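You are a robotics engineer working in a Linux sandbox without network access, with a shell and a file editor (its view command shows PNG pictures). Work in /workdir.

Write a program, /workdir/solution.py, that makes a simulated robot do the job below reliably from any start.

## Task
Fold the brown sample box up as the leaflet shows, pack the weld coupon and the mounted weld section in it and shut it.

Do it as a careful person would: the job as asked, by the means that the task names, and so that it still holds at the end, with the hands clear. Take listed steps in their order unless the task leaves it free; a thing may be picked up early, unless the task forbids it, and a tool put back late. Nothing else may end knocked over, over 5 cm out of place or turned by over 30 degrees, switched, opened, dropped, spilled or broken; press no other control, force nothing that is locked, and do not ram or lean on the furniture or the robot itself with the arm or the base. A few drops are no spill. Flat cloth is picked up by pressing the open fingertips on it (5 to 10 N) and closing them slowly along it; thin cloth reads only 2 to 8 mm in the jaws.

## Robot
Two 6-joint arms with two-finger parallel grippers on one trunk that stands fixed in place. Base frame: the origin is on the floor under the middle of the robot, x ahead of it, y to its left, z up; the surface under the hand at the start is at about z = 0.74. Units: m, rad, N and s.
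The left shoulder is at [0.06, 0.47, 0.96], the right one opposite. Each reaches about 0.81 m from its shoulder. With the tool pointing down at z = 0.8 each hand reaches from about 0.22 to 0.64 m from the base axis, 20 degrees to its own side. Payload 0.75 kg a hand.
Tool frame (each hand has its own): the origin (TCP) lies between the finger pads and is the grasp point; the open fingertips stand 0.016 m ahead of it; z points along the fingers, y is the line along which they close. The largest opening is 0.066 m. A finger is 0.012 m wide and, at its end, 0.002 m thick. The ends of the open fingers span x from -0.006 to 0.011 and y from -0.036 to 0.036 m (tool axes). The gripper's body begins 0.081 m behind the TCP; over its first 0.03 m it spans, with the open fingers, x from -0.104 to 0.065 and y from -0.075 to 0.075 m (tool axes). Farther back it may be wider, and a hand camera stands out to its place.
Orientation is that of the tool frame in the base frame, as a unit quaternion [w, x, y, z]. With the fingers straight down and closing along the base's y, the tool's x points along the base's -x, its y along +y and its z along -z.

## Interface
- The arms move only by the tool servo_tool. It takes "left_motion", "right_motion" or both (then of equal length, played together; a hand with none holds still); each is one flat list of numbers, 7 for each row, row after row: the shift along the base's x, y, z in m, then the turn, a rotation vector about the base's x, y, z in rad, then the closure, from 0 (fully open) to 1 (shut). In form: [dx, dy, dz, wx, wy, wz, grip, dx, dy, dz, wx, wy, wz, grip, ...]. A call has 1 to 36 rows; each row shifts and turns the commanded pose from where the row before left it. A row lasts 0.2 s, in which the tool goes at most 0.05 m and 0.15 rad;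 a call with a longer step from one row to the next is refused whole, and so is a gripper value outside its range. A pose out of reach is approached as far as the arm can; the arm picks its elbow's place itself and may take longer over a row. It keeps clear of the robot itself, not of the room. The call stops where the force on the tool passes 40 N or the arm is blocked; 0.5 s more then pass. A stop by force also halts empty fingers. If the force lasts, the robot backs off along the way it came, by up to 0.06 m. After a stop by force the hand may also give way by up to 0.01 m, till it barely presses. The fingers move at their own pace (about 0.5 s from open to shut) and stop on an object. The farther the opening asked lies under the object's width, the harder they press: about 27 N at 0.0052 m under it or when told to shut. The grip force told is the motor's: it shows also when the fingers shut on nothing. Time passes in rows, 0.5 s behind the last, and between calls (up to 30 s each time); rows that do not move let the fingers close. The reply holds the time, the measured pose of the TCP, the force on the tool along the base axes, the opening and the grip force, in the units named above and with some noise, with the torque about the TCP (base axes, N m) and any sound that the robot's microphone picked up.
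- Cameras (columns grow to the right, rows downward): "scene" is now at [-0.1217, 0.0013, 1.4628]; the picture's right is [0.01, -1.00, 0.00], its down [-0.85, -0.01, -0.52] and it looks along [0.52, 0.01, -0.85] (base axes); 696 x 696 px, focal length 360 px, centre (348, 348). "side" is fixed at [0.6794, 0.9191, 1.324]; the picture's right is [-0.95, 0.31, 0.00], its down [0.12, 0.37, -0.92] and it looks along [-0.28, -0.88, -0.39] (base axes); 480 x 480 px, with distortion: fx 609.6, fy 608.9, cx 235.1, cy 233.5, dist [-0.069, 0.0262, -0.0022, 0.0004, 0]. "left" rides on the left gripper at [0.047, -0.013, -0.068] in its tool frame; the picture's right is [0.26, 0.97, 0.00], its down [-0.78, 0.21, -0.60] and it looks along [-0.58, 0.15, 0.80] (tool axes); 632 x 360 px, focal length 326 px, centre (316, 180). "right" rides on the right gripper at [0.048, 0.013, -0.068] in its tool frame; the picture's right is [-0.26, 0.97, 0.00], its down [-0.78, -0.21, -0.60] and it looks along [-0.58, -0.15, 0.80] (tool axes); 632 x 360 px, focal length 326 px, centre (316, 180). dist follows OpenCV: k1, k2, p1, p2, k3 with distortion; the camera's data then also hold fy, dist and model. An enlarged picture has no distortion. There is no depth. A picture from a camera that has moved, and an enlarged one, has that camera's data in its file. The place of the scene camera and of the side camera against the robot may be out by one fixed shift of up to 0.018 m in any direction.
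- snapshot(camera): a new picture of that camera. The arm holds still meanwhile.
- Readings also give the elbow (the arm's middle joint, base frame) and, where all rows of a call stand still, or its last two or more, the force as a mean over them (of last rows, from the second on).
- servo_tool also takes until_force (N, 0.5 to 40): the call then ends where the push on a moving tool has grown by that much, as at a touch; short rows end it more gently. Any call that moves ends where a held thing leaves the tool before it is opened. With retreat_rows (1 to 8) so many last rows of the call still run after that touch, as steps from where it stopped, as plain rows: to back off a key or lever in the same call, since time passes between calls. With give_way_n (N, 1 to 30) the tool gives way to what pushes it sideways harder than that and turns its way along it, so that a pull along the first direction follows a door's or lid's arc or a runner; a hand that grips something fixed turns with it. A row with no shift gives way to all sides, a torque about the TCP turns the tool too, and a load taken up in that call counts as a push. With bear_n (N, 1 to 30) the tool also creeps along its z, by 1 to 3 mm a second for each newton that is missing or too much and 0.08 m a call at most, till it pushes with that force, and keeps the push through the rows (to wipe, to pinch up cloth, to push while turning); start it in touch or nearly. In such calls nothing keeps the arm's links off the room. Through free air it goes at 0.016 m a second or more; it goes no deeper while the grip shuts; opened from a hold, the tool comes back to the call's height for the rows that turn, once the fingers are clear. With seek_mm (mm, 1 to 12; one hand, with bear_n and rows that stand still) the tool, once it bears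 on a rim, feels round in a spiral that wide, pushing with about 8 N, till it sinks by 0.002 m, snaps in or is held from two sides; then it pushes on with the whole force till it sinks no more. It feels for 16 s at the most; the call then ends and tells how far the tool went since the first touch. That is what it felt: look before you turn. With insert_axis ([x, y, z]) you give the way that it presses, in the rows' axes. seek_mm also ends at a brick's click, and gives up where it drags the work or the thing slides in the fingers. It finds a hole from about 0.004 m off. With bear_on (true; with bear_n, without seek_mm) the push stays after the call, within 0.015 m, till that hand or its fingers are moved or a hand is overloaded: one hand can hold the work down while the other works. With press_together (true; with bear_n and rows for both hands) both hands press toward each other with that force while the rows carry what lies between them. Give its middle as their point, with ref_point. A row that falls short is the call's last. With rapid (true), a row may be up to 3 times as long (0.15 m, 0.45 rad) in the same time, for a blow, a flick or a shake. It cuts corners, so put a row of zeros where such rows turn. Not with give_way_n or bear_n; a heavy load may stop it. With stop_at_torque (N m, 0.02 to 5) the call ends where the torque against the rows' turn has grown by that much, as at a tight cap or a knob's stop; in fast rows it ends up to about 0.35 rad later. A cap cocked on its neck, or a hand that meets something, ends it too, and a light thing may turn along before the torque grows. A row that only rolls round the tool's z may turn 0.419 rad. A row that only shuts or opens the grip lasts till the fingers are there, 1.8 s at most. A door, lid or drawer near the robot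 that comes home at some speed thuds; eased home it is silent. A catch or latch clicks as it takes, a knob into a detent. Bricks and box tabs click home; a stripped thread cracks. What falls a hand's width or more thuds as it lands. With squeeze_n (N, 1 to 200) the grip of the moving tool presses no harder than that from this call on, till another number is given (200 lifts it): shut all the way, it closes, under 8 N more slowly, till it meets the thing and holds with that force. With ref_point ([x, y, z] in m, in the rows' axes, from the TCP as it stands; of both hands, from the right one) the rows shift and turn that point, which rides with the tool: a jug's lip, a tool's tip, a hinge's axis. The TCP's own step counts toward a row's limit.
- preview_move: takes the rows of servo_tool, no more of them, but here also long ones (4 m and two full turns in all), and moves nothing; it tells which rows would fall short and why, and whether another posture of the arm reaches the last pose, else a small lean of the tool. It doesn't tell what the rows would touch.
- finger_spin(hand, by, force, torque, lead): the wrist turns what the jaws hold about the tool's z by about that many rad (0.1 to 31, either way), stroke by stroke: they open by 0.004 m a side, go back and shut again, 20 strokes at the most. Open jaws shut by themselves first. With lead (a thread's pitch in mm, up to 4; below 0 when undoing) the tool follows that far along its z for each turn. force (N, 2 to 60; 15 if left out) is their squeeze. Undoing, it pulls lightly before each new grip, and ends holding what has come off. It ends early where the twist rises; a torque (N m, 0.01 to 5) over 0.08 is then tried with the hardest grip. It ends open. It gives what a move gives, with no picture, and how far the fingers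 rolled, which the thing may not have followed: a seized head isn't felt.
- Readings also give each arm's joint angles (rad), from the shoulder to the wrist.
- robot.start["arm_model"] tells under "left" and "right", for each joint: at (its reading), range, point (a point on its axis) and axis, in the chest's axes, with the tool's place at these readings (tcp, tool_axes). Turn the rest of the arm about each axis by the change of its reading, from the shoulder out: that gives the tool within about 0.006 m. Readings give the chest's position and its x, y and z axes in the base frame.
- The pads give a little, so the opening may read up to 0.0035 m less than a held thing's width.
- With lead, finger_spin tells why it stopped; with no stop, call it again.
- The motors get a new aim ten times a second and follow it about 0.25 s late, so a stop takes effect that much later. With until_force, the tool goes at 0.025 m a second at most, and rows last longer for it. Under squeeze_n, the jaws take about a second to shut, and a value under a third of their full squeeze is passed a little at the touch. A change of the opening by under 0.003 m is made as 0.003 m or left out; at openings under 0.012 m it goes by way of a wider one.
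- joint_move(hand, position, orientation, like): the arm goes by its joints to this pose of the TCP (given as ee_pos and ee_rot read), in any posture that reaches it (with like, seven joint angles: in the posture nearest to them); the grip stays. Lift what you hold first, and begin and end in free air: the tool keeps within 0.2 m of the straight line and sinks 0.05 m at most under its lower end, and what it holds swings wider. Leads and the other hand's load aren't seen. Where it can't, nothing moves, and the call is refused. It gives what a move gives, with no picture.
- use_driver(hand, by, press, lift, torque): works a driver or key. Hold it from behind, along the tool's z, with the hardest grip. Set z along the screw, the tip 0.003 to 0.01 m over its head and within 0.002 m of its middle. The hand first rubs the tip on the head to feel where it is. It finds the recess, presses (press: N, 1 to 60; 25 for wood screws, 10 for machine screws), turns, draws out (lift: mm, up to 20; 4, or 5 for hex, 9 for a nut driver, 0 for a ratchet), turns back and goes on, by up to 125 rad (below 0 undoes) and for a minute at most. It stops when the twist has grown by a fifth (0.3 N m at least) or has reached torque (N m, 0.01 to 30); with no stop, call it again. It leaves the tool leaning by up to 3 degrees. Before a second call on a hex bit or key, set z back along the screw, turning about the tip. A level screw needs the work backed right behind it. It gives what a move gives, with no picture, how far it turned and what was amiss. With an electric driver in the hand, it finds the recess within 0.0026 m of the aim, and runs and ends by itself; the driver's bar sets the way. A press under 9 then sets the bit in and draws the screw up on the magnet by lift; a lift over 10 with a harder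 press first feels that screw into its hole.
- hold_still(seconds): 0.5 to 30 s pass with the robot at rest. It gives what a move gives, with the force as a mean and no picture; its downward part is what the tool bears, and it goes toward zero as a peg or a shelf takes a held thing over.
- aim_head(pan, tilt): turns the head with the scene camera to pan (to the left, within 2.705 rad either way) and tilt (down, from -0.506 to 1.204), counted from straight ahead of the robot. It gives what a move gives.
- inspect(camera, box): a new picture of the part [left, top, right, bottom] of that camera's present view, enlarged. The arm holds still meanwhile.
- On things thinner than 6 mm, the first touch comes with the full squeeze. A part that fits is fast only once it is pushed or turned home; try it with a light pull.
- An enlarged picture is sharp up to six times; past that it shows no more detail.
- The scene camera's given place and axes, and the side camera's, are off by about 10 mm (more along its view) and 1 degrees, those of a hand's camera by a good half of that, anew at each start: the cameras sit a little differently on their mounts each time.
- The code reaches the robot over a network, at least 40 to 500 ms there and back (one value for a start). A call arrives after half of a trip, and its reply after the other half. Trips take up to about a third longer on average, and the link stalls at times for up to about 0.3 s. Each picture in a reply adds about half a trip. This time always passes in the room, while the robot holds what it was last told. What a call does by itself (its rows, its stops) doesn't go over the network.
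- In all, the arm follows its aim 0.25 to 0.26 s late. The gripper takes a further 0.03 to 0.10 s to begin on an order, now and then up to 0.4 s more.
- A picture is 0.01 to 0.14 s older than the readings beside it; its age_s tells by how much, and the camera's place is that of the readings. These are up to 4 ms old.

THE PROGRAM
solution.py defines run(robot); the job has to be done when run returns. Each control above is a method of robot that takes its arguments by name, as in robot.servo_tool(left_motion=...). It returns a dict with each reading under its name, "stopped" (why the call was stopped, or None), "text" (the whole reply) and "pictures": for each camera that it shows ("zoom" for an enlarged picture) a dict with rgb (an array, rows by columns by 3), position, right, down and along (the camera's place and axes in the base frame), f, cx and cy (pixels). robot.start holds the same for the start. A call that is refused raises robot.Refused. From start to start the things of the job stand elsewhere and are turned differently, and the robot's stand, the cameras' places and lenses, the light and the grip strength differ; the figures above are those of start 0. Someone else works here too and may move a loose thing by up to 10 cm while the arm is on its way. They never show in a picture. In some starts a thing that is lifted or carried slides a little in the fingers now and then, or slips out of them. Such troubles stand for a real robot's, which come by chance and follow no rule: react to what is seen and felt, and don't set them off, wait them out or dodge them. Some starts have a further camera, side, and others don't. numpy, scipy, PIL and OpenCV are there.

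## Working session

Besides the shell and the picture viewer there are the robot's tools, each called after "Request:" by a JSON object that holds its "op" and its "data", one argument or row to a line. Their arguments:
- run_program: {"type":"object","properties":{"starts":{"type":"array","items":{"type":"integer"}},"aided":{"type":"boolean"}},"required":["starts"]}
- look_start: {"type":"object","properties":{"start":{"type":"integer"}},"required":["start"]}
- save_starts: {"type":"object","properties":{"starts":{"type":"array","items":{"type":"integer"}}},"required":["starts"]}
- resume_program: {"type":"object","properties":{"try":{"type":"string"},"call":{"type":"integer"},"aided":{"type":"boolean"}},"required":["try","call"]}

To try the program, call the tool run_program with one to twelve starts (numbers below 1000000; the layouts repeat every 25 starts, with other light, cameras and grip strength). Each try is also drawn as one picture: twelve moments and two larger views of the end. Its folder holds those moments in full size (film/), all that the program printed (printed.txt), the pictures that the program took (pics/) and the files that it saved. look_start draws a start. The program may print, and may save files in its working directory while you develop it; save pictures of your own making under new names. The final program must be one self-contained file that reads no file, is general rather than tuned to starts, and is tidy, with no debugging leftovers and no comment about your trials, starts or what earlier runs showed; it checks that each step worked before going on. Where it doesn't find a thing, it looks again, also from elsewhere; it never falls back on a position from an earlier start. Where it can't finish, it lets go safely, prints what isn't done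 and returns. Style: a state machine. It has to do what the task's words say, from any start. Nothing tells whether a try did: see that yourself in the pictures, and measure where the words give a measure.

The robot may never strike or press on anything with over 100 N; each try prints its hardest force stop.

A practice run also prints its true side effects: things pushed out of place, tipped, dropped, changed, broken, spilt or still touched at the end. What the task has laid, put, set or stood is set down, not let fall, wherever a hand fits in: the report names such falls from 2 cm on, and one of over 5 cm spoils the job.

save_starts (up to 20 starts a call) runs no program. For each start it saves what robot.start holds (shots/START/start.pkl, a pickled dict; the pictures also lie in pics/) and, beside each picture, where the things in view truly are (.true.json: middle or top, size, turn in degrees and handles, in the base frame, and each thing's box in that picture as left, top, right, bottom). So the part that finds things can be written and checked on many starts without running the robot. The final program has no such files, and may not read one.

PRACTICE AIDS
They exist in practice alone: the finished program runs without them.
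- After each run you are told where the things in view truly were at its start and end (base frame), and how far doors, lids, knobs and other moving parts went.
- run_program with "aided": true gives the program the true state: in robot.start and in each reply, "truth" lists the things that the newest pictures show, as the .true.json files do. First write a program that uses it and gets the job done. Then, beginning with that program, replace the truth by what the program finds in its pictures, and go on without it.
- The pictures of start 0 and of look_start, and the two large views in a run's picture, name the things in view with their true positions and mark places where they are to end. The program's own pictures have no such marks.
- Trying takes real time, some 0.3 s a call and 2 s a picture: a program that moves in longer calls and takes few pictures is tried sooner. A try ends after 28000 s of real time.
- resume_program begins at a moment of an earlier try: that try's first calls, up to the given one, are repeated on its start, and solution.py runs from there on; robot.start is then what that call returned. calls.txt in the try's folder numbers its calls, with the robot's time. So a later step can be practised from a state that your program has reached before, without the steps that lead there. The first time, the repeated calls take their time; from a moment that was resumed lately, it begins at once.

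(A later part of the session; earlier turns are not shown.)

Request:
{"op": "run_program", "data": {
  "starts": [225,226,227,228,229,230,231,232,233,234,235,236]
}}

```text
start 225: the program ran to its end; ended at 1811 s after 847 calls; force stops 2, the hardest at 40 N; side effects: none; picture: runs/072_start225/film.png
truly, at the start (base frame, m): brown sample box middle [0.432, -0.221, 0.741], turned 137.0 degrees; weld coupon middle [0.432, 0.088, 0.749], turned -180.0 degrees; brown sample box inside top [0.43, -0.223, 0.743], turned 137.0 degrees; mounted weld section middle [0.384, 0.005, 0.749], turned 178.0 degrees; brown sample box right front ear middle [0.421, -0.064, 0.741], turned to -0.0 degrees (shut 90.0, open 0.0); brown sample box back wall middle [0.359, -0.299, 0.741], turned to -0.0 degrees (shut 90.0, open 0.0); brown sample box right back ear middle [0.275, -0.219, 0.741], turned to 0.0 degrees (shut 90.0, open 0.0); brown sample box right side middle [0.347, -0.142, 0.741], turned to 0.0 degrees (shut 90.0, open 0.0); brown sample box lid middle [0.29, -0.372, 0.741], turned to 0.0 degrees (shut 90.0, open 0.0); brown sample box right lid wing middle [0.211, -0.302, 0.741], turned to 0.0 degrees (shut 90.0, open 0.0); brown sample box left back ear middle [0.444, -0.377, 0.741], turned to 0.0 degrees (shut 90.0, open 0.0); brown sample box wall top middle [0.523, -0.124, 0.741], turned to -0.0 degrees (shut 90.0, open 0.0); brown sample box front wall middle [0.504, -0.144, 0.741], turned to -0.0 degrees (shut 90.0, open 0.0); brown sample box inner wall middle [0.541, -0.105, 0.741], turned to 0.0 degrees (shut 90.0, open 0.0); brown sample box left side middle [0.516, -0.301, 0.741], turned to 0.0 degrees (shut 90.0, open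 0.0); sample box leaflet middle [0.556, -0.446, 0.873], turned -137.0 degrees
truly, at the end (base frame, m): brown sample box middle [0.458, 0.042, 0.741], turned 160.0 degrees; weld coupon middle [0.434, 0.035, 0.752], turned 129.0 degrees; brown sample box inside top [0.457, 0.041, 0.743], turned 160.0 degrees; mounted weld section middle [0.513, 0.047, 0.752], turned -112.0 degrees; sample box leaflet middle [0.559, -0.448, 0.873], turned -137.0 degrees; brown sample box right front ear middle [0.426, 0.137, 0.766], turned to 89.6 degrees (shut 90.0, open 0.0); brown sample box wall top middle [0.485, 0.116, 0.789], turned to 94.7 degrees (shut 90.0, open 0.0); brown sample box right side middle [0.372, 0.074, 0.766], turned to 89.8 degrees (shut 90.0, open 0.0)
truly, parts that move: brown sample box right front ear turns from 90 (shut) to 0 (open) degrees: -0 at the start, -33.2 to 155.4 on the way, 89.6 at the end; brown sample box back wall turns from 90 (shut) to 0 (open) degrees: -0 at the start, -2.5 to 90.5 on the way, 87.5 at the end; brown sample box right back ear turns from 90 (shut) to 0 (open) degrees: 0 at the start, -33.1 to 153 on the way, 89.4 at the end; brown sample box right side turns from 90 (shut) to 0 (open) degrees: 0 at the start, 0 to 147.9 on the way, 89.8 at the end; brown sample box lid turns from 90 (shut) to 0 (open) degrees: 0 at the start, 0 to 94.9 on the way, 94.9 at the end; brown sample box right lid wing turns from 90 (shut) to 0 (open) degrees: 0 at the start, 0 to 163.6 on the way, 92.2 at the end; brown sample box left back ear turns from 90 (shut) to 0 (open) degrees: 0 at the start, -67.9 to 147.1 on the way, 89.4 at the end; brown sample box wall top turns from 90 (shut) to 0 (open) degrees: -0 at the start, -0.4 to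 98.8 on the way, 94.7 at the end
weld coupon: stopped in row 4 (left hand): the held thing left the tool; the commanded pose is now the measured one
move the box: stopped in row 22 (left hand): the force on the tool passed its limit at 40 N (the readings are from after the stop); the commanded pose is now the measured one
left side: stopped in row 2 (left hand): the force on the tool passed its limit at 40 N (the readings are from after the stop); the commanded pose is now the measured one
done: the box is folded, packed and shut

start 226: the program ran to its end; ended at 1744 s after 750 calls; force stops 0; side effects: none; picture: runs/072_start226/film.png
truly, at the start (base frame, m): brown sample box middle [0.417, -0.056, 0.741], turned -173.0 degrees; weld coupon middle [0.362, 0.224, 0.749], turned 52.0 degrees; brown sample box inside top [0.417, -0.058, 0.743], turned -173.0 degrees; mounted weld section middle [0.574, 0.281, 0.749], turned 3.0 degrees; brown sample box right side middle [0.302, -0.071, 0.741], turned to 0.0 degrees (shut 90.0, open 0.0); brown sample box right front ear middle [0.288, 0.035, 0.741], turned to -0.0 degrees (shut 90.0, open 0.0); brown sample box right back ear middle [0.316, -0.176, 0.741], turned to 0.0 degrees (shut 90.0, open 0.0); brown sample box inner wall middle [0.396, 0.102, 0.741], turned to 0.0 degrees (shut 90.0, open 0.0); brown sample box front wall middle [0.403, 0.049, 0.741], turned to -0.0 degrees (shut 90.0, open 0.0); brown sample box wall top middle [0.399, 0.076, 0.741], turned to -0.0 degrees (shut 90.0, open 0.0); brown sample box back wall middle [0.43, -0.161, 0.741], turned to -0.0 degrees (shut 90.0, open 0.0); brown sample box left front ear middle [0.517, 0.065, 0.741], turned to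 -0.0 degrees (shut 90.0, open 0.0); brown sample box right lid wing middle [0.339, -0.278, 0.741], turned to 0.0 degrees (shut 90.0, open 0.0); brown sample box left side middle [0.531, -0.041, 0.741], turned to 0.0 degrees (shut 90.0, open 0.0); brown sample box lid middle [0.443, -0.261, 0.741], turned to 0.0 degrees (shut 90.0, open 0.0); brown sample box left back ear middle [0.545, -0.146, 0.741], turned to 0.0 degrees (shut 90.0, open 0.0)
truly, at the end (base frame, m): brown sample box middle [0.343, 0.049, 0.741], turned -175.0 degrees; weld coupon middle [0.368, 0.033, 0.752], turned -145.0 degrees; brown sample box inside top [0.344, 0.048, 0.743], turned -175.0 degrees; mounted weld section middle [0.297, 0.064, 0.752], turned 99.0 degrees; brown sample box wall top middle [0.336, 0.127, 0.789], turned to 93.9 degrees (shut 90.0, open 0.0); brown sample box front wall middle [0.336, 0.131, 0.766], turned to 89.4 degrees (shut 90.0, open 0.0); brown sample box right front ear middle [0.274, 0.122, 0.766], turned to 89.6 degrees (shut 90.0, open 0.0); brown sample box inner wall middle [0.337, 0.124, 0.765], turned to 85.3 degrees (shut 90.0, open 0.0); brown sample box lid flap middle [0.337, 0.119, 0.766], turned to 85.7 degrees (shut 90.0, open 0.0); brown sample box left front ear middle [0.399, 0.133, 0.766], turned to 89.6 degrees (shut 90.0, open 0.0)
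truly, parts that move: brown sample box right side turns from 90 (shut) to 0 (open) degrees: 0 at the start, -0.1 to 159.5 on the way, 89.5 at the end; brown sample box right front ear turns from 90 (shut) to 0 (open) degrees: -0 at the start, -74.3 to 155.8 on the way, 89.6 at the end; brown sample box right back ear turns from 90 (shut) to 0 (open) degrees: 0 at the start, -74.3 to 144.3 on the way, 89.4 at the end; brown sample box inner wall turns from 90 (shut) to 0 (open) degrees: 0 at the start, 0 to 109.6 on the way, 85.3 at the end; brown sample box front wall turns from 90 (shut) to 0 (open) degrees: -0 at the start, -0.1 to 90.9 on the way, 89.4 at the end; brown sample box wall top turns from 90 (shut) to 0 (open) degrees: -0 at the start, -0.1 to 98.7 on the way, 93.9 at the end; brown sample box back wall turns from 90 (shut) to 0 (open) degrees: -0 at the start, -2.6 to 90.5 on the way, 87.5 at the end; brown sample box left front ear turns from 90 (shut) to 0 (open) degrees: -0 at the start, -69.1 to 154.8 on the way, 89.6 at the end
done: the box is folded, packed and shut

start 227: the program ran to its end; ended at 1722 s after 739 calls; force stops 0; side effects: none; picture: runs/072_start227/film.png
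truly, at the start (base frame, m): brown sample box middle [0.444, -0.081, 0.741], turned -162.0 degrees; weld coupon middle [0.51, 0.349, 0.749], turned -161.0 degrees; brown sample box inside top [0.445, -0.083, 0.743], turned -162.0 degrees; mounted weld section middle [0.578, 0.233, 0.749], turned -120.0 degrees; brown sample box right side middle [0.334, -0.117, 0.741], turned to 0.0 degrees (shut 90.0, open 0.0); brown sample box right back ear middle [0.367, -0.217, 0.741], turned to 0.0 degrees (shut 90.0, open 0.0); brown sample box right front ear middle [0.301, -0.014, 0.741], turned to -0.0 degrees (shut 90.0, open 0.0); window case middle [0.345, 0.948, 0.766], turned -6.0 degrees; brown sample box back wall middle [0.477, -0.182, 0.741], turned to -0.0 degrees (shut 90.0, open 0.0); brown sample box front wall middle [0.412, 0.02, 0.741], turned to -0.0 degrees (shut 90.0, open 0.0); lens brush middle [0.432, 0.945, 0.786], turned -90.0 degrees; brown sample box wall top middle [0.403, 0.046, 0.741], turned to -0.0 degrees (shut 90.0, open 0.0); brown sample box inner wall middle [0.395, 0.071, 0.741], turned to 0.0 degrees (shut 90.0, open 0.0); brown sample box right lid wing middle [0.409, -0.313, 0.741], turned to 0.0 degrees (shut 90.0, open 0.0); brown sample box lid middle [0.508, -0.277, 0.741], turned to 0.0 degrees (shut 90.0, open 0.0); brown sample box left side middle [0.554, -0.045, 0.741], turned to 0.0 degrees (shut 90.0, open 0.0)
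truly, at the end (base frame, m): brown sample box middle [0.43, 0.028, 0.741], turned 16.0 degrees; weld coupon middle [0.45, 0.07, 0.752], turned 16.0 degrees; brown sample box inside top [0.43, 0.03, 0.743], turned 16.0 degrees; mounted weld section middle [0.381, 0.046, 0.752], turned 165.0 degrees; brown sample box back wall middle [0.407, 0.108, 0.766], turned to 87.5 degrees (shut 90.0, open 0.0); brown sample box left back ear middle [0.346, 0.086, 0.766], turned to 89.4 degrees (shut 90.0, open 0.0); brown sample box right back ear middle [0.471, 0.122, 0.766], turned to 89.4 degrees (shut 90.0, open 0.0)
truly, parts that move: brown sample box right side turns from 90 (shut) to 0 (open) degrees: 0 at the start, 0 to 145 on the way, 89.7 at the end; brown sample box right back ear turns from 90 (shut) to 0 (open) degrees: 0 at the start, -24.8 to 146.9 on the way, 89.4 at the end; brown sample box right front ear turns from 90 (shut) to 0 (open) degrees: -0 at the start, -24.8 to 155.2 on the way, 89.6 at the end; brown sample box back wall turns from 90 (shut) to 0 (open) degrees: -0 at the start, -2.7 to 90.5 on the way, 87.5 at the end; brown sample box front wall turns from 90 (shut) to 0 (open) degrees: -0 at the start, -0 to 90.9 on the way, 89.4 at the end; brown sample box wall top turns from 90 (shut) to 0 (open) degrees: -0 at the start, -0.1 to 98.1 on the way, 94.1 at the end; brown sample box inner wall turns from 90 (shut) to 0 (open) degrees: 0 at the start, 0 to 109.6 on the way, 85 at the end; brown sample box right lid wing turns from 90 (shut) to 0 (open) degrees: 0 at the start, 0 to 158.5 on the way, 91.1 at the end
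done: the box is folded, packed and shut

start 228: the program ran to its end; ended at 1664 s after 731 calls; force stops 0; side effects: none; picture: runs/072_start228/film.png
truly, at the start (base frame, m): brown sample box middle [0.443, -0.053, 0.741], turned 155.0 degrees; weld coupon middle [0.413, 0.255, 0.749], turned -85.0 degrees; brown sample box inside top [0.442, -0.054, 0.743], turned 155.0 degrees; mounted weld section middle [0.446, 0.36, 0.749], turned 32.0 degrees; brown sample box right back ear middle [0.294, -0.098, 0.741], turned to 0.0 degrees (shut 90.0, open 0.0); brown sample box right side middle [0.339, -0.003, 0.741], turned to 0.0 degrees (shut 90.0, open 0.0); brown sample box back wall middle [0.398, -0.148, 0.741], turned to -0.0 degrees (shut 90.0, open 0.0); brown sample box right lid wing middle [0.258, -0.196, 0.741], turned to 0.0 degrees (shut 90.0, open 0.0); brown sample box lid middle [0.354, -0.239, 0.741], turned to 0.0 degrees (shut 90.0, open 0.0); brown sample box right front ear middle [0.385, 0.094, 0.741], turned to -0.0 degrees (shut 90.0, open 0.0); brown sample box front wall middle [0.489, 0.043, 0.741], turned to -0.0 degrees (shut 90.0, open 0.0); brown sample box left back ear middle [0.502, -0.197, 0.741], turned to 0.0 degrees (shut 90.0, open 0.0); brown sample box left side middle [0.548, -0.102, 0.741], turned to 0.0 degrees (shut 90.0, open 0.0); brown sample box wall top middle [0.5, 0.068, 0.741], turned to -0.0 degrees (shut 90.0, open 0.0); brown sample box left lid wing middle [0.448, -0.287, 0.741], turned to 0.0 degrees (shut 90.0, open 0.0); brown sample box inner wall middle [0.512, 0.092, 0.741], turned to 0.0 degrees (shut 90.0, open 0.0)
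truly, at the end (base frame, m): brown sample box middle [0.34, -0.044, 0.741], turned -5.0 degrees; weld coupon middle [0.311, -0.027, 0.752], turned -125.0 degrees; brown sample box inside top [0.34, -0.042, 0.743], turned -5.0 degrees; mounted weld section middle [0.385, -0.067, 0.752], turned 118.0 degrees; brown sample box wall top middle [0.333, -0.122, 0.789], turned to 94.8 degrees (shut 90.0, open 0.0); brown sample box front wall middle [0.333, -0.126, 0.766], turned to 89.4 degrees (shut 90.0, open 0.0); brown sample box left front ear middle [0.271, -0.117, 0.765], turned to 89.6 degrees (shut 90.0, open 0.0); brown sample box inner wall middle [0.334, -0.118, 0.765], turned to 84.3 degrees (shut 90.0, open 0.0); brown sample box lid flap middle [0.334, -0.114, 0.767], turned to 86.1 degrees (shut 90.0, open 0.0); brown sample box right front ear middle [0.395, -0.128, 0.766], turned to 89.6 degrees (shut 90.0, open 0.0)
truly, parts that move: brown sample box right back ear turns from 90 (shut) to 0 (open) degrees: 0 at the start, -69.6 to 147 on the way, 89.4 at the end; brown sample box right side turns from 90 (shut) to 0 (open) degrees: 0 at the start, 0 to 158.2 on the way, 89.8 at the end; brown sample box back wall turns from 90 (shut) to 0 (open) degrees: -0 at the start, -2.5 to 90.5 on the way, 87.5 at the end; brown sample box right lid wing turns from 90 (shut) to 0 (open) degrees: 0 at the start, 0 to 164.1 on the way, 94 at the end; brown sample box lid turns from 90 (shut) to 0 (open) degrees: 0 at the start, 0 to 93.6 on the way, 93.6 at the end; brown sample box right front ear turns from 90 (shut) to 0 (open) degrees: -0 at the start, -69.6 to 155.4 on the way, 89.6 at the end; brown sample box front wall turns from 90 (shut) to 0 (open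) degrees: -0 at the start, -0 to 90.6 on the way, 89.4 at the end; brown sample box left back ear turns from 90 (shut) to 0 (open) degrees: 0 at the start, -74.5 to 148.5 on the way, 89.4 at the end
back wall: stopped in row 9 (right hand): the held thing left the tool; the commanded pose is now the measured one
done: the box is folded, packed and shut

start 229: the program ran to its end; ended at 1608 s after 752 calls; force stops 0; side effects: none; picture: runs/072_start229/film.png
truly, at the start (base frame, m): brown sample box middle [0.473, 0.011, 0.741], turned 171.0 degrees; weld coupon middle [0.34, 0.258, 0.749], turned 82.0 degrees; brown sample box inside top [0.473, 0.009, 0.743], turned 171.0 degrees; mounted weld section middle [0.484, 0.262, 0.749], turned 166.0 degrees; brown sample box right back ear middle [0.343, -0.075, 0.741], turned to 0.0 degrees (shut 90.0, open 0.0); brown sample box right lid wing middle [0.336, -0.18, 0.741], turned to 0.0 degrees (shut 90.0, open 0.0); brown sample box back wall middle [0.457, -0.094, 0.741], turned to -0.0 degrees (shut 90.0, open 0.0); brown sample box right side middle [0.359, 0.029, 0.741], turned to 0.0 degrees (shut 90.0, open 0.0); brown sample box lid middle [0.441, -0.193, 0.741], turned to 0.0 degrees (shut 90.0, open 0.0); brown sample box lid flap middle [0.426, -0.288, 0.741], turned to 0.0 degrees (shut 90.0, open 0.0); brown sample box inner wall middle [0.498, 0.169, 0.741], turned to 0.0 degrees (shut 90.0, open 0.0); brown sample box right front ear middle [0.376, 0.135, 0.741], turned to -0.0 degrees (shut 90.0, open 0.0); brown sample box left back ear middle [0.571, -0.111, 0.741], turned to 0.0 degrees (shut 90.0, open 0.0); brown sample box wall top middle [0.494, 0.142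, 0.741], turned to -0.0 degrees (shut 90.0, open 0.0); brown sample box left lid wing middle [0.545, -0.212, 0.741], turned to 0.0 degrees (shut 90.0, open 0.0); brown sample box front wall middle [0.49, 0.115, 0.741], turned to -0.0 degrees (shut 90.0, open 0.0)
truly, at the end (base frame, m): brown sample box middle [0.422, -0.042, 0.741], turned -13.0 degrees; weld coupon middle [0.402, -0.018, 0.752], turned 17.0 degrees; brown sample box inside top [0.422, -0.04, 0.743], turned -13.0 degrees; mounted weld section middle [0.474, -0.019, 0.752], turned -117.0 degrees; brown sample box wall top middle [0.405, -0.119, 0.789], turned to 94.8 degrees (shut 90.0, open 0.0); brown sample box left front ear middle [0.344, -0.105, 0.766], turned to 89.6 degrees (shut 90.0, open 0.0); brown sample box front wall middle [0.404, -0.122, 0.766], turned to 89.4 degrees (shut 90.0, open 0.0); brown sample box inner wall middle [0.405, -0.115, 0.765], turned to 84.3 degrees (shut 90.0, open 0.0); brown sample box lid flap middle [0.406, -0.11, 0.763], turned to 84.8 degrees (shut 90.0, open 0.0); brown sample box right front ear middle [0.465, -0.132, 0.766], turned to 89.6 degrees (shut 90.0, open 0.0)
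truly, parts that move: brown sample box right back ear turns from 90 (shut) to 0 (open) degrees: 0 at the start, -55.6 to 145.1 on the way, 89.4 at the end; brown sample box right lid wing turns from 90 (shut) to 0 (open) degrees: 0 at the start, 0 to 167.8 on the way, 94.9 at the end; brown sample box back wall turns from 90 (shut) to 0 (open) degrees: -0 at the start, -2.5 to 90.5 on the way, 87.6 at the end; brown sample box right side turns from 90 (shut) to 0 (open) degrees: 0 at the start, 0 to 153.7 on the way, 89.8 at the end; brown sample box lid turns from 90 (shut) to 0 (open) degrees: 0 at the start, 0 to 94.9 on the way, 94.9 at the end; brown sample box lid flap turns from 90 (shut) to 0 (open) degrees: 0 at the start, 0 to 135.9 on the way, 84.8 at the end; brown sample box inner wall turns from 90 (shut) to 0 (open) degrees: 0 at the start, 0 to 109.4 on the way, 84.3 at the end; brown sample box right front ear turns from 90 (shut) to 0 (open) degrees: -0 at the start, -55.6 to 153.3 on the way, 89.6 at the end
done: the box is folded, packed and shut

start 230: the program ran to its end; ended at 1701 s after 729 calls; force stops 0; side effects: none; picture: runs/072_start230/film.png
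truly, at the start (base frame, m): brown sample box middle [0.414, 0.003, 0.741], turned 164.0 degrees; weld coupon middle [0.464, 0.272, 0.749], turned -8.0 degrees; brown sample box inside top [0.414, 0.001, 0.743], turned 164.0 degrees; mounted weld section middle [0.319, 0.209, 0.749], turned -73.0 degrees; brown sample box right back ear middle [0.275, -0.068, 0.741], turned to 0.0 degrees (shut 90.0, open 0.0); brown sample box right side middle [0.303, 0.034, 0.741], turned to 0.0 degrees (shut 90.0, open 0.0); brown sample box back wall middle [0.386, -0.099, 0.741], turned to -0.0 degrees (shut 90.0, open 0.0); brown sample box right lid wing middle [0.256, -0.171, 0.741], turned to 0.0 degrees (shut 90.0, open 0.0); brown sample box right front ear middle [0.332, 0.137, 0.741], turned to -0.0 degrees (shut 90.0, open 0.0); brown sample box lid middle [0.359, -0.196, 0.741], turned to 0.0 degrees (shut 90.0, open 0.0); brown sample box inner wall middle [0.457, 0.157, 0.741], turned to 0.0 degrees (shut 90.0, open 0.0); brown sample box wall top middle [0.45, 0.131, 0.741], turned to -0.0 degrees (shut 90.0, open 0.0); brown sample box front wall middle [0.442, 0.105, 0.741], turned to -0.0 degrees (shut 90.0, open 0.0); brown sample box left back ear middle [0.497, -0.13, 0.741], turned to 0.0 degrees (shut 90.0, open 0.0); brown sample box left side middle [0.526, -0.028, 0.741], turned to 0.0 degrees (shut 90.0, open 0.0); brown sample box lid flap middle [0.333, -0.288, 0.741], turned to 0.0 degrees (shut 90.0, open 0.0)
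truly, at the end (base frame, m): brown sample box middle [0.421, 0.068, 0.741], turned -163.0 degrees; weld coupon middle [0.393, 0.057, 0.752], turned 137.0 degrees; brown sample box inside top [0.422, 0.066, 0.743], turned -163.0 degrees; mounted weld section middle [0.472, 0.048, 0.752], turned -152.0 degrees; brown sample box wall top middle [0.399, 0.143, 0.789], turned to 93.5 degrees (shut 90.0, open 0.0); brown sample box front wall middle [0.398, 0.146, 0.766], turned to 89.4 degrees (shut 90.0, open 0.0); brown sample box right front ear middle [0.339, 0.124, 0.766], turned to 89.6 degrees (shut 90.0, open 0.0); brown sample box inner wall middle [0.4, 0.139, 0.765], turned to 85.7 degrees (shut 90.0, open 0.0); brown sample box lid flap middle [0.401, 0.135, 0.763], turned to 84.8 degrees (shut 90.0, open 0.0); brown sample box left front ear middle [0.458, 0.161, 0.766], turned to 89.6 degrees (shut 90.0, open 0.0)
truly, parts that move: brown sample box right back ear turns from 90 (shut) to 0 (open) degrees: 0 at the start, -44.2 to 146.9 on the way, 89.4 at the end; brown sample box right side turns from 90 (shut) to 0 (open) degrees: 0 at the start, 0 to 150.7 on the way, 89.6 at the end; brown sample box back wall turns from 90 (shut) to 0 (open) degrees: -0 at the start, -2.5 to 90.5 on the way, 87.5 at the end; brown sample box right lid wing turns from 90 (shut) to 0 (open) degrees: 0 at the start, 0 to 169.3 on the way, 95.2 at the end; brown sample box right front ear turns from 90 (shut) to 0 (open) degrees: -0 at the start, -44.3 to 154.3 on the way, 89.6 at the end; brown sample box lid turns from 90 (shut) to 0 (open) degrees: 0 at the start, 0 to 94.9 on the way, 94.8 at the end; brown sample box inner wall turns from 90 (shut) to 0 (open) degrees: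 0 at the start, 0 to 109.6 on the way, 85.7 at the end; brown sample box wall top turns from 90 (shut) to 0 (open) degrees: -0 at the start, -0.1 to 98.1 on the way, 93.5 at the end
mounted weld section: stopped in row 18 (left hand): the held thing left the tool; the commanded pose is now the measured one
weld coupon: stopped in row 13 (left hand): the held thing left the tool; the commanded pose is now the measured one
done: the box is folded, packed and shut

start 231: the program ran to its end; ended at 1771 s after 769 calls; force stops 0; side effects: mounted weld section was let fall 4 cm into its place; picture: runs/072_start231/film.png
truly, at the start (base frame, m): brown sample box middle [0.427, -0.057, 0.741], turned -154.0 degrees; weld coupon middle [0.644, 0.204, 0.749], turned -98.0 degrees; brown sample box inside top [0.428, -0.059, 0.743], turned -154.0 degrees; mounted weld section middle [0.487, 0.237, 0.749], turned 114.0 degrees; brown sample box right side middle [0.323, -0.108, 0.741], turned to 0.0 degrees (shut 90.0, open 0.0); brown sample box right back ear middle [0.369, -0.202, 0.741], turned to 0.0 degrees (shut 90.0, open 0.0); brown sample box right front ear middle [0.276, -0.011, 0.741], turned to -0.0 degrees (shut 90.0, open 0.0); brown sample box back wall middle [0.473, -0.153, 0.741], turned to -0.0 degrees (shut 90.0, open 0.0); brown sample box front wall middle [0.381, 0.038, 0.741], turned to -0.0 degrees (shut 90.0, open 0.0); brown sample box wall top middle [0.369, 0.062, 0.741], turned to -0.0 degrees (shut 90.0, open 0.0); brown sample box inner wall middle [0.357, 0.087, 0.741], turned to 0.0 degrees (shut 90.0, open 0.0); brown sample box right lid wing middle [0.423, -0.292, 0.741], turned to 0.0 degrees (shut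 90.0, open 0.0); brown sample box left side middle [0.531, -0.007, 0.741], turned to 0.0 degrees (shut 90.0, open 0.0); brown sample box lid middle [0.517, -0.243, 0.741], turned to 0.0 degrees (shut 90.0, open 0.0); brown sample box left front ear middle [0.484, 0.09, 0.741], turned to -0.0 degrees (shut 90.0, open 0.0); brown sample box left back ear middle [0.577, -0.102, 0.741], turned to 0.0 degrees (shut 90.0, open 0.0)
truly, at the end (base frame, m): brown sample box middle [0.42, 0.013, 0.741], turned 19.0 degrees; weld coupon middle [0.381, 0.034, 0.752], turned -161.0 degrees; brown sample box inside top [0.419, 0.014, 0.743], turned 19.0 degrees; mounted weld section middle [0.448, 0.064, 0.752], turned 54.0 degrees; brown sample box back wall middle [0.394, 0.091, 0.766], turned to 87.5 degrees (shut 90.0, open 0.0); brown sample box left back ear middle [0.334, 0.066, 0.766], turned to 89.4 degrees (shut 90.0, open 0.0); brown sample box left front ear middle [0.386, -0.081, 0.766], turned to 89.6 degrees (shut 90.0, open 0.0); brown sample box right back ear middle [0.456, 0.108, 0.766], turned to 89.4 degrees (shut 90.0, open 0.0)
truly, parts that move: brown sample box right side turns from 90 (shut) to 0 (open) degrees: 0 at the start, 0 to 158 on the way, 89.8 at the end; brown sample box right back ear turns from 90 (shut) to 0 (open) degrees: 0 at the start, -69.4 to 145.9 on the way, 89.4 at the end; brown sample box right front ear turns from 90 (shut) to 0 (open) degrees: -0 at the start, -69.5 to 151 on the way, 89.6 at the end; brown sample box back wall turns from 90 (shut) to 0 (open) degrees: -0 at the start, -2.6 to 90.5 on the way, 87.5 at the end; brown sample box front wall turns from 90 (shut) to 0 (open) degrees: -0 at the start, -0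 to 90.6 on the way, 89.4 at the end; brown sample box wall top turns from 90 (shut) to 0 (open) degrees: -0 at the start, -0.1 to 98.8 on the way, 94.8 at the end; brown sample box inner wall turns from 90 (shut) to 0 (open) degrees: 0 at the start, 0 to 109.4 on the way, 84.3 at the end; brown sample box right lid wing turns from 90 (shut) to 0 (open) degrees: 0 at the start, 0 to 166.8 on the way, 98.6 at the end
mounted weld section: stopped in row 15 (left hand): the held thing left the tool; the commanded pose is now the measured one
done: the box is folded, packed and shut

start 232: the program ran to its end; ended at 1724 s after 848 calls; force stops 1, the hardest at 40 N; side effects: none; picture: runs/072_start232/film.png
truly, at the start (base frame, m): brown sample box middle [0.488, 0.043, 0.741], turned 161.0 degrees; weld coupon middle [0.312, 0.314, 0.749], turned -59.0 degrees; brown sample box inside top [0.487, 0.041, 0.743], turned 161.0 degrees; mounted weld section middle [0.579, 0.288, 0.749], turned 57.0 degrees; brown sample box right front ear middle [0.414, 0.182, 0.741], turned to -0.0 degrees (shut 90.0, open 0.0); brown sample box inner wall middle [0.541, 0.194, 0.741], turned to 0.0 degrees (shut 90.0, open 0.0); brown sample box wall top middle [0.532, 0.168, 0.741], turned to -0.0 degrees (shut 90.0, open 0.0); brown sample box right lid wing middle [0.319, -0.12, 0.741], turned to 0.0 degrees (shut 90.0, open 0.0); brown sample box right back ear middle [0.344, -0.018, 0.741], turned to 0.0 degrees (shut 90.0, open 0.0); brown sample box front wall middle [0.523, 0.143, 0.741], turned to -0.0 degrees (shut 90.0, open 0.0); brown sample box right side middle [0.379, 0.081, 0.741], turned to 0.0 degrees (shut 90.0, open 0.0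); brown sample box lid middle [0.42, -0.152, 0.741], turned to 0.0 degrees (shut 90.0, open 0.0); brown sample box back wall middle [0.453, -0.057, 0.741], turned to -0.0 degrees (shut 90.0, open 0.0); brown sample box lid flap middle [0.388, -0.243, 0.741], turned to 0.0 degrees (shut 90.0, open 0.0); brown sample box left front ear middle [0.632, 0.106, 0.741], turned to -0.0 degrees (shut 90.0, open 0.0); brown sample box left lid wing middle [0.518, -0.19, 0.741], turned to 0.0 degrees (shut 90.0, open 0.0)
truly, at the end (base frame, m): brown sample box middle [0.379, 0.032, 0.741], turned -156.0 degrees; weld coupon middle [0.41, 0.032, 0.752], turned -36.0 degrees; brown sample box inside top [0.38, 0.03, 0.743], turned -156.0 degrees; mounted weld section middle [0.349, -0.02, 0.752], turned -69.0 degrees; brown sample box wall top middle [0.347, 0.103, 0.789], turned to 92.0 degrees (shut 90.0, open 0.0); brown sample box left front ear middle [0.404, 0.129, 0.766], turned to 89.6 degrees (shut 90.0, open 0.0); brown sample box front wall middle [0.346, 0.106, 0.766], turned to 89.4 degrees (shut 90.0, open 0.0); brown sample box inner wall middle [0.349, 0.1, 0.766], turned to 87.1 degrees (shut 90.0, open 0.0); brown sample box lid flap middle [0.35, 0.096, 0.764], turned to 85.2 degrees (shut 90.0, open 0.0); brown sample box right front ear middle [0.29, 0.078, 0.766], turned to 89.6 degrees (shut 90.0, open 0.0)
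truly, parts that move: brown sample box right front ear turns from 90 (shut) to 0 (open) degrees: -0 at the start, -45.1 to 153.2 on the way, 89.6 at the end; brown sample box inner wall turns from 90 (shut) to 0 (open) degrees: 0 at the start, 0 to 109.9 on the way, 87.1 at the end; brown sample box wall top turns from 90 (shut) to 0 (open) degrees: -0 at the start, -0.2 to 97.9 on the way, 92 at the end; brown sample box right lid wing turns from 90 (shut) to 0 (open) degrees: 0 at the start, 0 to 164 on the way, 92.5 at the end; brown sample box right back ear turns from 90 (shut) to 0 (open) degrees: 0 at the start, -45 to 147.5 on the way, 89.4 at the end; brown sample box front wall turns from 90 (shut) to 0 (open) degrees: -0 at the start, -0 to 90.6 on the way, 89.4 at the end; brown sample box right side turns from 90 (shut) to 0 (open) degrees: 0 at the start, 0 to 150.8 on the way, 89.2 at the end; brown sample box lid turns from 90 (shut) to 0 (open) degrees: 0 at the start, 0 to 94.5 on the way, 94.5 at the end
move the box: stopped in row 18 (left hand): the force on the tool passed its limit at 40 N (the readings are from after the stop); the commanded pose is now the measured one
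done: the box is folded, packed and shut

start 233: the program ran to its end; ended at 1643 s after 797 calls; force stops 0; side effects: none; picture: runs/072_start233/film.png
truly, at the start (base frame, m): brown sample box middle [0.403, -0.025, 0.741], turned -159.0 degrees; weld coupon middle [0.388, 0.246, 0.749], turned 166.0 degrees; brown sample box inside top [0.404, -0.027, 0.743], turned -159.0 degrees; mounted weld section middle [0.532, 0.207, 0.749], turned -122.0 degrees; brown sample box right side middle [0.295, -0.068, 0.741], turned to 0.0 degrees (shut 90.0, open 0.0); brown sample box right back ear middle [0.334, -0.166, 0.741], turned to 0.0 degrees (shut 90.0, open 0.0); brown sample box back wall middle [0.442, -0.124, 0.741], turned to -0.0 degrees (shut 90.0, open 0.0); brown sample box inner wall middle [0.345, 0.124, 0.741], turned to 0.0 degrees (shut 90.0, open 0.0); brown sample box wall top middle [0.354, 0.099, 0.741], turned to -0.0 degrees (shut 90.0, open 0.0); brown sample box right front ear middle [0.256, 0.032, 0.741], turned to -0.0 degrees (shut 90.0, open 0.0); brown sample box front wall middle [0.364, 0.073, 0.741], turned to -0.0 degrees (shut 90.0, open 0.0); brown sample box left front ear middle [0.471, 0.117, 0.741], turned to -0.0 degrees (shut 90.0, open 0.0); brown sample box left side middle [0.511, 0.017, 0.741], turned to 0.0 degrees (shut 90.0, open 0.0); brown sample box right lid wing middle [0.381, -0.259, 0.741], turned to 0.0 degrees (shut 90.0, open 0.0); brown sample box lid middle [0.478, -0.217, 0.741], turned to 0.0 degrees (shut 90.0, open 0.0); brown sample box left back ear middle [0.549, -0.081, 0.741], turned to 0.0 degrees (shut 90.0, open 0.0)
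truly, at the end (base frame, m): brown sample box middle [0.374, -0.023, 0.741], turned -23.0 degrees; weld coupon middle [0.352, -0.002, 0.752], turned 96.0 degrees; brown sample box inside top [0.375, -0.022, 0.743], turned -23.0 degrees; mounted weld section middle [0.432, -0.01, 0.752], turned -56.0 degrees; brown sample box wall top middle [0.343, -0.095, 0.789], turned to 94.5 degrees (shut 90.0, open 0.0); brown sample box right front ear middle [0.4, -0.12, 0.766], turned to 89.6 degrees (shut 90.0, open 0.0); brown sample box front wall middle [0.342, -0.098, 0.766], turned to 89.4 degrees (shut 90.0, open 0.0); brown sample box inner wall middle [0.345, -0.092, 0.765], turned to 84.6 degrees (shut 90.0, open 0.0); brown sample box lid flap middle [0.346, -0.088, 0.763], turned to 84.8 degrees (shut 90.0, open 0.0); brown sample box left front ear middle [0.286, -0.07, 0.766], turned to 89.6 degrees (shut 90.0, open 0.0); brown sample box left back ear middle [0.346, 0.074, 0.766], turned to 89.4 degrees (shut 90.0, open 0.0)
truly, parts that move: brown sample box right side turns from 90 (shut) to 0 (open) degrees: 0 at the start, 0 to 154.7 on the way, 89.8 at the end; brown sample box right back ear turns from 90 (shut) to 0 (open) degrees: 0 at the start, -58.2 to 144.9 on the way, 89.4 at the end; brown sample box back wall turns from 90 (shut) to 0 (open) degrees: -0 at the start, -2.6 to 90.5 on the way, 87.6 at the end; brown sample box inner wall turns from 90 (shut) to 0 (open) degrees: 0 at the start, 0 to 108.8 on the way, 84.6 at the end; brown sample box wall top turns from 90 (shut) to 0 (open) degrees: -0 at the start, -0.1 to 98.7 on the way, 94.5 at the end; brown sample box right front ear turns from 90 (shut) to 0 (open) degrees: -0 at the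 start, -58.2 to 155.9 on the way, 89.6 at the end; brown sample box front wall turns from 90 (shut) to 0 (open) degrees: -0 at the start, -0 to 90.6 on the way, 89.4 at the end; brown sample box left front ear turns from 90 (shut) to 0 (open) degrees: -0 at the start, -73.2 to 155 on the way, 89.6 at the end
done: the box is folded, packed and shut

start 234: the program ran to its end; ended at 1682 s after 832 calls; force stops 0; side effects: none; picture: runs/072_start234/film.png
truly, at the start (base frame, m): brown sample box middle [0.362, -0.177, 0.741], turned 164.0 degrees; weld coupon middle [0.517, 0.048, 0.749], turned 12.0 degrees; brown sample box inside top [0.361, -0.179, 0.743], turned 164.0 degrees; mounted weld section middle [0.67, 0.137, 0.749], turned 95.0 degrees; brown sample box left back ear middle [0.444, -0.31, 0.741], turned to 0.0 degrees (shut 90.0, open 0.0); sample box leaflet middle [0.636, -0.428, 0.873], turned -141.0 degrees; brown sample box left side middle [0.473, -0.209, 0.741], turned to 0.0 degrees (shut 90.0, open 0.0); brown sample box left lid wing middle [0.406, -0.407, 0.741], turned to 0.0 degrees (shut 90.0, open 0.0); brown sample box back wall middle [0.333, -0.279, 0.741], turned to -0.0 degrees (shut 90.0, open 0.0); brown sample box lid middle [0.305, -0.376, 0.741], turned to 0.0 degrees (shut 90.0, open 0.0); brown sample box left front ear middle [0.502, -0.105, 0.741], turned to -0.0 degrees (shut 90.0, open 0.0); brown sample box front wall middle [0.39, -0.076, 0.741], turned to -0.0 degrees (shut 90.0, open 0.0); brown sample box lid flap middle [0.279, -0.468, 0.741], turned to 0.0 degrees (shut 90.0, open 0.0); brown sample box right back ear middle [0.222, -0.247, 0.741], turned to 0.0 degrees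 (shut 90.0, open 0.0); brown sample box wall top middle [0.398, -0.049, 0.741], turned to -0.0 degrees (shut 90.0, open 0.0); brown sample box right lid wing middle [0.203, -0.35, 0.741], turned to 0.0 degrees (shut 90.0, open 0.0)
truly, at the end (base frame, m): brown sample box middle [0.479, 0.043, 0.741], turned 169.0 degrees; weld coupon middle [0.45, 0.048, 0.752], turned 109.0 degrees; brown sample box inside top [0.478, 0.041, 0.743], turned 169.0 degrees; mounted weld section middle [0.519, 0.005, 0.752], turned 114.0 degrees; sample box leaflet middle [0.636, -0.428, 0.873], turned -141.0 degrees; brown sample box right front ear middle [0.432, 0.132, 0.766], turned to 89.6 degrees (shut 90.0, open 0.0)
truly, parts that move: brown sample box left back ear turns from 90 (shut) to 0 (open) degrees: 0 at the start, -46 to 148.4 on the way, 89.4 at the end; brown sample box left side turns from 90 (shut) to 0 (open) degrees: 0 at the start, 0 to 151 on the way, 89.8 at the end; brown sample box left lid wing turns from 90 (shut) to 0 (open) degrees: 0 at the start, 0 to 163.9 on the way, 94.7 at the end; brown sample box back wall turns from 90 (shut) to 0 (open) degrees: -0 at the start, -2.6 to 90.5 on the way, 87.6 at the end; brown sample box lid turns from 90 (shut) to 0 (open) degrees: 0 at the start, 0 to 94.9 on the way, 94.9 at the end; brown sample box left front ear turns from 90 (shut) to 0 (open) degrees: -0 at the start, -46 to 149.2 on the way, 89.6 at the end; brown sample box front wall turns from 90 (shut) to 0 (open) degrees: -0 at the start, -0.1 to 90.6 on the way, 89.4 at the end; brown sample box lid flap turns from 90 (shut) to 0 (open) degrees: 0 at the start, 0 to 147.3 on the way, 84.8 at the end
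done: the box is folded, packed and shut

start 235: the program ran to its end; ended at 1467 s after 716 calls; force stops 0; side effects: none; picture: runs/072_start235/film.png
truly, at the start (base frame, m): brown sample box middle [0.433, -0.084, 0.741], turned 180.0 degrees; weld coupon middle [0.434, 0.28, 0.749], turned 43.0 degrees; brown sample box inside top [0.433, -0.085, 0.743], turned 180.0 degrees; mounted weld section middle [0.581, 0.296, 0.749], turned -99.0 degrees; brown sample box right side middle [0.317, -0.084, 0.741], turned to 0.0 degrees (shut 90.0, open 0.0); brown sample box right front ear middle [0.318, 0.024, 0.741], turned to -0.0 degrees (shut 90.0, open 0.0); brown sample box front wall middle [0.433, 0.022, 0.741], turned to -0.0 degrees (shut 90.0, open 0.0); brown sample box wall top middle [0.433, 0.049, 0.741], turned to -0.0 degrees (shut 90.0, open 0.0); brown sample box inner wall middle [0.433, 0.076, 0.741], turned to 0.0 degrees (shut 90.0, open 0.0); brown sample box right back ear middle [0.318, -0.189, 0.741], turned to 0.0 degrees (shut 90.0, open 0.0); brown sample box back wall middle [0.433, -0.19, 0.741], turned to -0.0 degrees (shut 90.0, open 0.0); brown sample box left side middle [0.549, -0.084, 0.741], turned to 0.0 degrees (shut 90.0, open 0.0); brown sample box left front ear middle [0.549, 0.024, 0.741], turned to -0.0 degrees (shut 90.0, open 0.0); brown sample box left back ear middle [0.549, -0.189, 0.741], turned to 0.0 degrees (shut 90.0, open 0.0); brown sample box right lid wing middle [0.328, -0.293, 0.741], turned to 0.0 degrees (shut 90.0, open 0.0); brown sample box lid middle [0.433, -0.29, 0.741], turned to 0.0 degrees (shut 90.0, open 0.0)
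truly, at the end (base frame, m): brown sample box middle [0.333, 0.108, 0.741], turned -173.0 degrees; weld coupon middle [0.358, 0.091, 0.752], turned -141.0 degrees; brown sample box inside top [0.334, 0.106, 0.743], turned -173.0 degrees; mounted weld section middle [0.284, 0.121, 0.752], turned 177.0 degrees; brown sample box wall top middle [0.323, 0.186, 0.789], turned to 94.6 degrees (shut 90.0, open 0.0); brown sample box front wall middle [0.323, 0.189, 0.766], turned to 89.4 degrees (shut 90.0, open 0.0); brown sample box right front ear middle [0.262, 0.178, 0.766], turned to 89.6 degrees (shut 90.0, open 0.0); brown sample box inner wall middle [0.324, 0.182, 0.765], turned to 84.5 degrees (shut 90.0, open 0.0); brown sample box lid flap middle [0.325, 0.178, 0.764], turned to 84.9 degrees (shut 90.0, open 0.0); brown sample box left front ear middle [0.385, 0.194, 0.766], turned to 89.6 degrees (shut 90.0, open 0.0); brown sample box lid middle [0.334, 0.101, 0.786], turned to 94.7 degrees (shut 90.0, open 0.0); brown sample box right side middle [0.243, 0.096, 0.766], turned to 89.8 degrees (shut 90.0, open 0.0); brown sample box right lid wing middle [0.25, 0.093, 0.768], turned to 97.7 degrees (shut 90.0, open 0.0); brown sample box left side middle [0.424, 0.12, 0.766], turned to 89.8 degrees (shut 90.0, open 0.0); brown sample box left lid wing middle [0.419, 0.114, 0.768], turned to 95.6 degrees (shut 90.0, open 0.0)
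truly, parts that move: brown sample box right side turns from 90 (shut) to 0 (open) degrees: 0 at the start, 0 to 155.1 on the way, 89.8 at the end; brown sample box right front ear turns from 90 (shut) to 0 (open) degrees: -0 at the start, -59.6 to 155.1 on the way, 89.6 at the end; brown sample box front wall turns from 90 (shut) to 0 (open) degrees: -0 at the start, -0 to 90.6 on the way, 89.4 at the end; brown sample box wall top turns from 90 (shut) to 0 (open) degrees: -0 at the start, -0.1 to 98 on the way, 94.6 at the end; brown sample box inner wall turns from 90 (shut) to 0 (open) degrees: 0 at the start, 0 to 109.3 on the way, 84.5 at the end; brown sample box right back ear turns from 90 (shut) to 0 (open) degrees: 0 at the start, -59.6 to 145.3 on the way, 89.4 at the end; brown sample box back wall turns from 90 (shut) to 0 (open) degrees: -0 at the start, -2.7 to 90.5 on the way, 87.6 at the end; brown sample box left side turns from 90 (shut) to 0 (open) degrees: 0 at the start, 0 to 159.1 on the way, 89.8 at the end
done: the box is folded, packed and shut

start 236: the program ran to its end; ended at 1797 s after 872 calls; force stops 0; side effects: none; picture: runs/072_start236/film.png
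truly, at the start (base frame, m): brown sample box middle [0.435, 0.037, 0.741], turned 165.0 degrees; weld coupon middle [0.573, 0.251, 0.749], turned -176.0 degrees; brown sample box inside top [0.434, 0.035, 0.743], turned 165.0 degrees; mounted weld section middle [0.345, 0.286, 0.749], turned -17.0 degrees; brown sample box right back ear middle [0.296, -0.035, 0.741], turned to 0.0 degrees (shut 90.0, open 0.0); brown sample box back wall middle [0.408, -0.065, 0.741], turned to -0.0 degrees (shut 90.0, open 0.0); brown sample box right side middle [0.323, 0.066, 0.741], turned to 0.0 degrees (shut 90.0, open 0.0); brown sample box right lid wing middle [0.279, -0.139, 0.741], turned to 0.0 degrees (shut 90.0, open 0.0); brown sample box lid middle [0.382, -0.163, 0.741], turned to 0.0 degrees (shut 90.0, open 0.0); brown sample box left back ear middle [0.519, -0.095, 0.741], turned to 0.0 degrees (shut 90.0, open 0.0); brown sample box right front ear middle [0.351, 0.17, 0.741], turned to -0.0 degrees (shut 90.0, open 0.0); brown sample box front wall middle [0.462, 0.139, 0.741], turned to -0.0 degrees (shut 90.0, open 0.0); brown sample box left side middle [0.547, 0.007, 0.741], turned to 0.0 degrees (shut 90.0, open 0.0); brown sample box inner wall middle [0.476, 0.191, 0.741], turned to 0.0 degrees (shut 90.0, open 0.0); brown sample box wall top middle [0.469, 0.165, 0.741], turned to -0.0 degrees (shut 90.0, open 0.0); brown sample box left lid wing middle [0.483, -0.193, 0.741], turned to 0.0 degrees (shut 90.0, open 0.0)
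truly, at the end (base frame, m): brown sample box middle [0.432, 0.133, 0.741], turned -169.0 degrees; weld coupon middle [0.46, 0.12, 0.752], turned 42.0 degrees; brown sample box inside top [0.432, 0.131, 0.743], turned -169.0 degrees; mounted weld section middle [0.386, 0.143, 0.752], turned -5.0 degrees; brown sample box wall top middle [0.417, 0.21, 0.789], turned to 93.5 degrees (shut 90.0, open 0.0); brown sample box right front ear middle [0.355, 0.197, 0.766], turned to 89.6 degrees (shut 90.0, open 0.0); brown sample box front wall middle [0.416, 0.213, 0.766], turned to 89.4 degrees (shut 90.0, open 0.0); brown sample box inner wall middle [0.417, 0.206, 0.765], turned to 85.7 degrees (shut 90.0, open 0.0); brown sample box lid flap middle [0.418, 0.201, 0.764], turned to 84.9 degrees (shut 90.0, open 0.0); brown sample box left front ear middle [0.478, 0.222, 0.766], turned to 89.6 degrees (shut 90.0, open 0.0); brown sample box right side middle [0.342, 0.115, 0.766], turned to 89.7 degrees (shut 90.0, open 0.0); brown sample box right lid wing middle [0.348, 0.111, 0.768], turned to 91.7 degrees (shut 90.0, open 0.0); brown sample box lid middle [0.433, 0.126, 0.786], turned to 94.8 degrees (shut 90.0, open 0.0)
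truly, parts that move: brown sample box right back ear turns from 90 (shut) to 0 (open) degrees: 0 at the start, -62.8 to 147.8 on the way, 89.4 at the end; brown sample box back wall turns from 90 (shut) to 0 (open) degrees: -0 at the start, -2.6 to 90.5 on the way, 87.6 at the end; brown sample box right side turns from 90 (shut) to 0 (open) degrees: 0 at the start, 0 to 156.1 on the way, 89.7 at the end; brown sample box right lid wing turns from 90 (shut) to 0 (open) degrees: 0 at the start, 0 to 163.9 on the way, 91.7 at the end; brown sample box lid turns from 90 (shut) to 0 (open) degrees: 0 at the start, 0 to 94.9 on the way, 94.8 at the end; brown sample box left back ear turns from 90 (shut) to 0 (open) degrees: 0 at the start, -74.1 to 146 on the way, 89.4 at the end; brown sample box right front ear turns from 90 (shut) to 0 (open) degrees: -0 at the start, -62.8 to 154.2 on the way, 89.6 at the end; brown sample box front wall turns from 90 (shut) to 0 (open) degrees: -0 at the start, -0 to 90.6 on the way, 89.4 at the end
done: the box is folded, packed and shut
```

```bash
cd /workdir; md5sum solution.py backup8/final_b.py; wc -l solution.py; ls -d */ | head -50; ls -dt tries/* 2>/dev/null | head -15; cat dev/mont.py
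```

```text
8d26cc2494b72688d2d71b329e3d76be  solution.py
8d26cc2494b72688d2d71b329e3d76be  backup8/final_b.py
2686 solution.py
__pycache__/
backup/
backup2/
backup3/
backup4/
backup5/
backup6/
backup7/
backup8/
dev/
pics/
runs/
shots/
start0/
import sys,cv2,numpy as np
def mont(files,cols,size=None,out='/tmp/a.png',label=True):
    I=[cv2.imread(f) if isinstance(f,str) else f for f in files]
    if size: I=[cv2.resize(i,(size,int(i.shape[0]*size/i.shape[1])),interpolation=cv2.INTER_AREA) for i in I]
    H=max(i.shape[0] for i in I);W=max(i.shape[1] for i in I)
    rows=(len(I)+cols-1)//cols; M=np.zeros((H*rows,W*cols,3),np.uint8)
    for k,i in enumerate(I):
        i=i.copy()
        if label and isinstance(files[k],str): cv2.putText(i,files[k].split('/')[-1][:-4],(4,16),0,0.5,(0,255,255),1)
        M[k//cols*H:k//cols*H+i.shape[0],k%cols*W:k%cols*W+i.shape[1]]=i
    cv2.imwrite(out,M)
if __name__=='__main__': mont(sys.argv[3:],int(sys.argv[1]),int(sys.argv[2]))
```

```bash
cd /workdir; ls runs | tail -20; ls runs/$(ls runs | tail -1); ls runs/$(ls runs | tail -1)/* | head -40
```

```text
067_start221
067_start223
067_start224
068_start200
068_start211
069_start211
070_start211
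071_start211
072_start225
072_start226
072_start227
072_start228
072_start229
072_start230
072_start231
072_start232
072_start233
072_start234
072_start235
072_start236
calls.txt
film
film.png
pics
printed.txt
solution.py
runs/072_start236/calls.txt
runs/072_start236/film.png
runs/072_start236/printed.txt
runs/072_start236/solution.py

runs/072_start236/film:
00_0s.png
01_47s.png
02_111s.png
03_178s.png
04_282s.png
05_443s.png
06_607s.png
07_791s.png
08_975s.png
09_1214s.png
10_1496s.png
11_1797s.png

runs/072_start236/pics:
000_left.json
000_left.png
000_right.json
000_right.png
000_scene.json
000_scene.png
000_side.json
000_side.png
004_scene.json
004_scene.png
005_zoom.json
005_zoom.png
006_zoom.json
006_zoom.png
007_zoom.json
007_zoom.png
008_zoom.json
008_zoom.png
009_zoom.json
009_zoom.png
```

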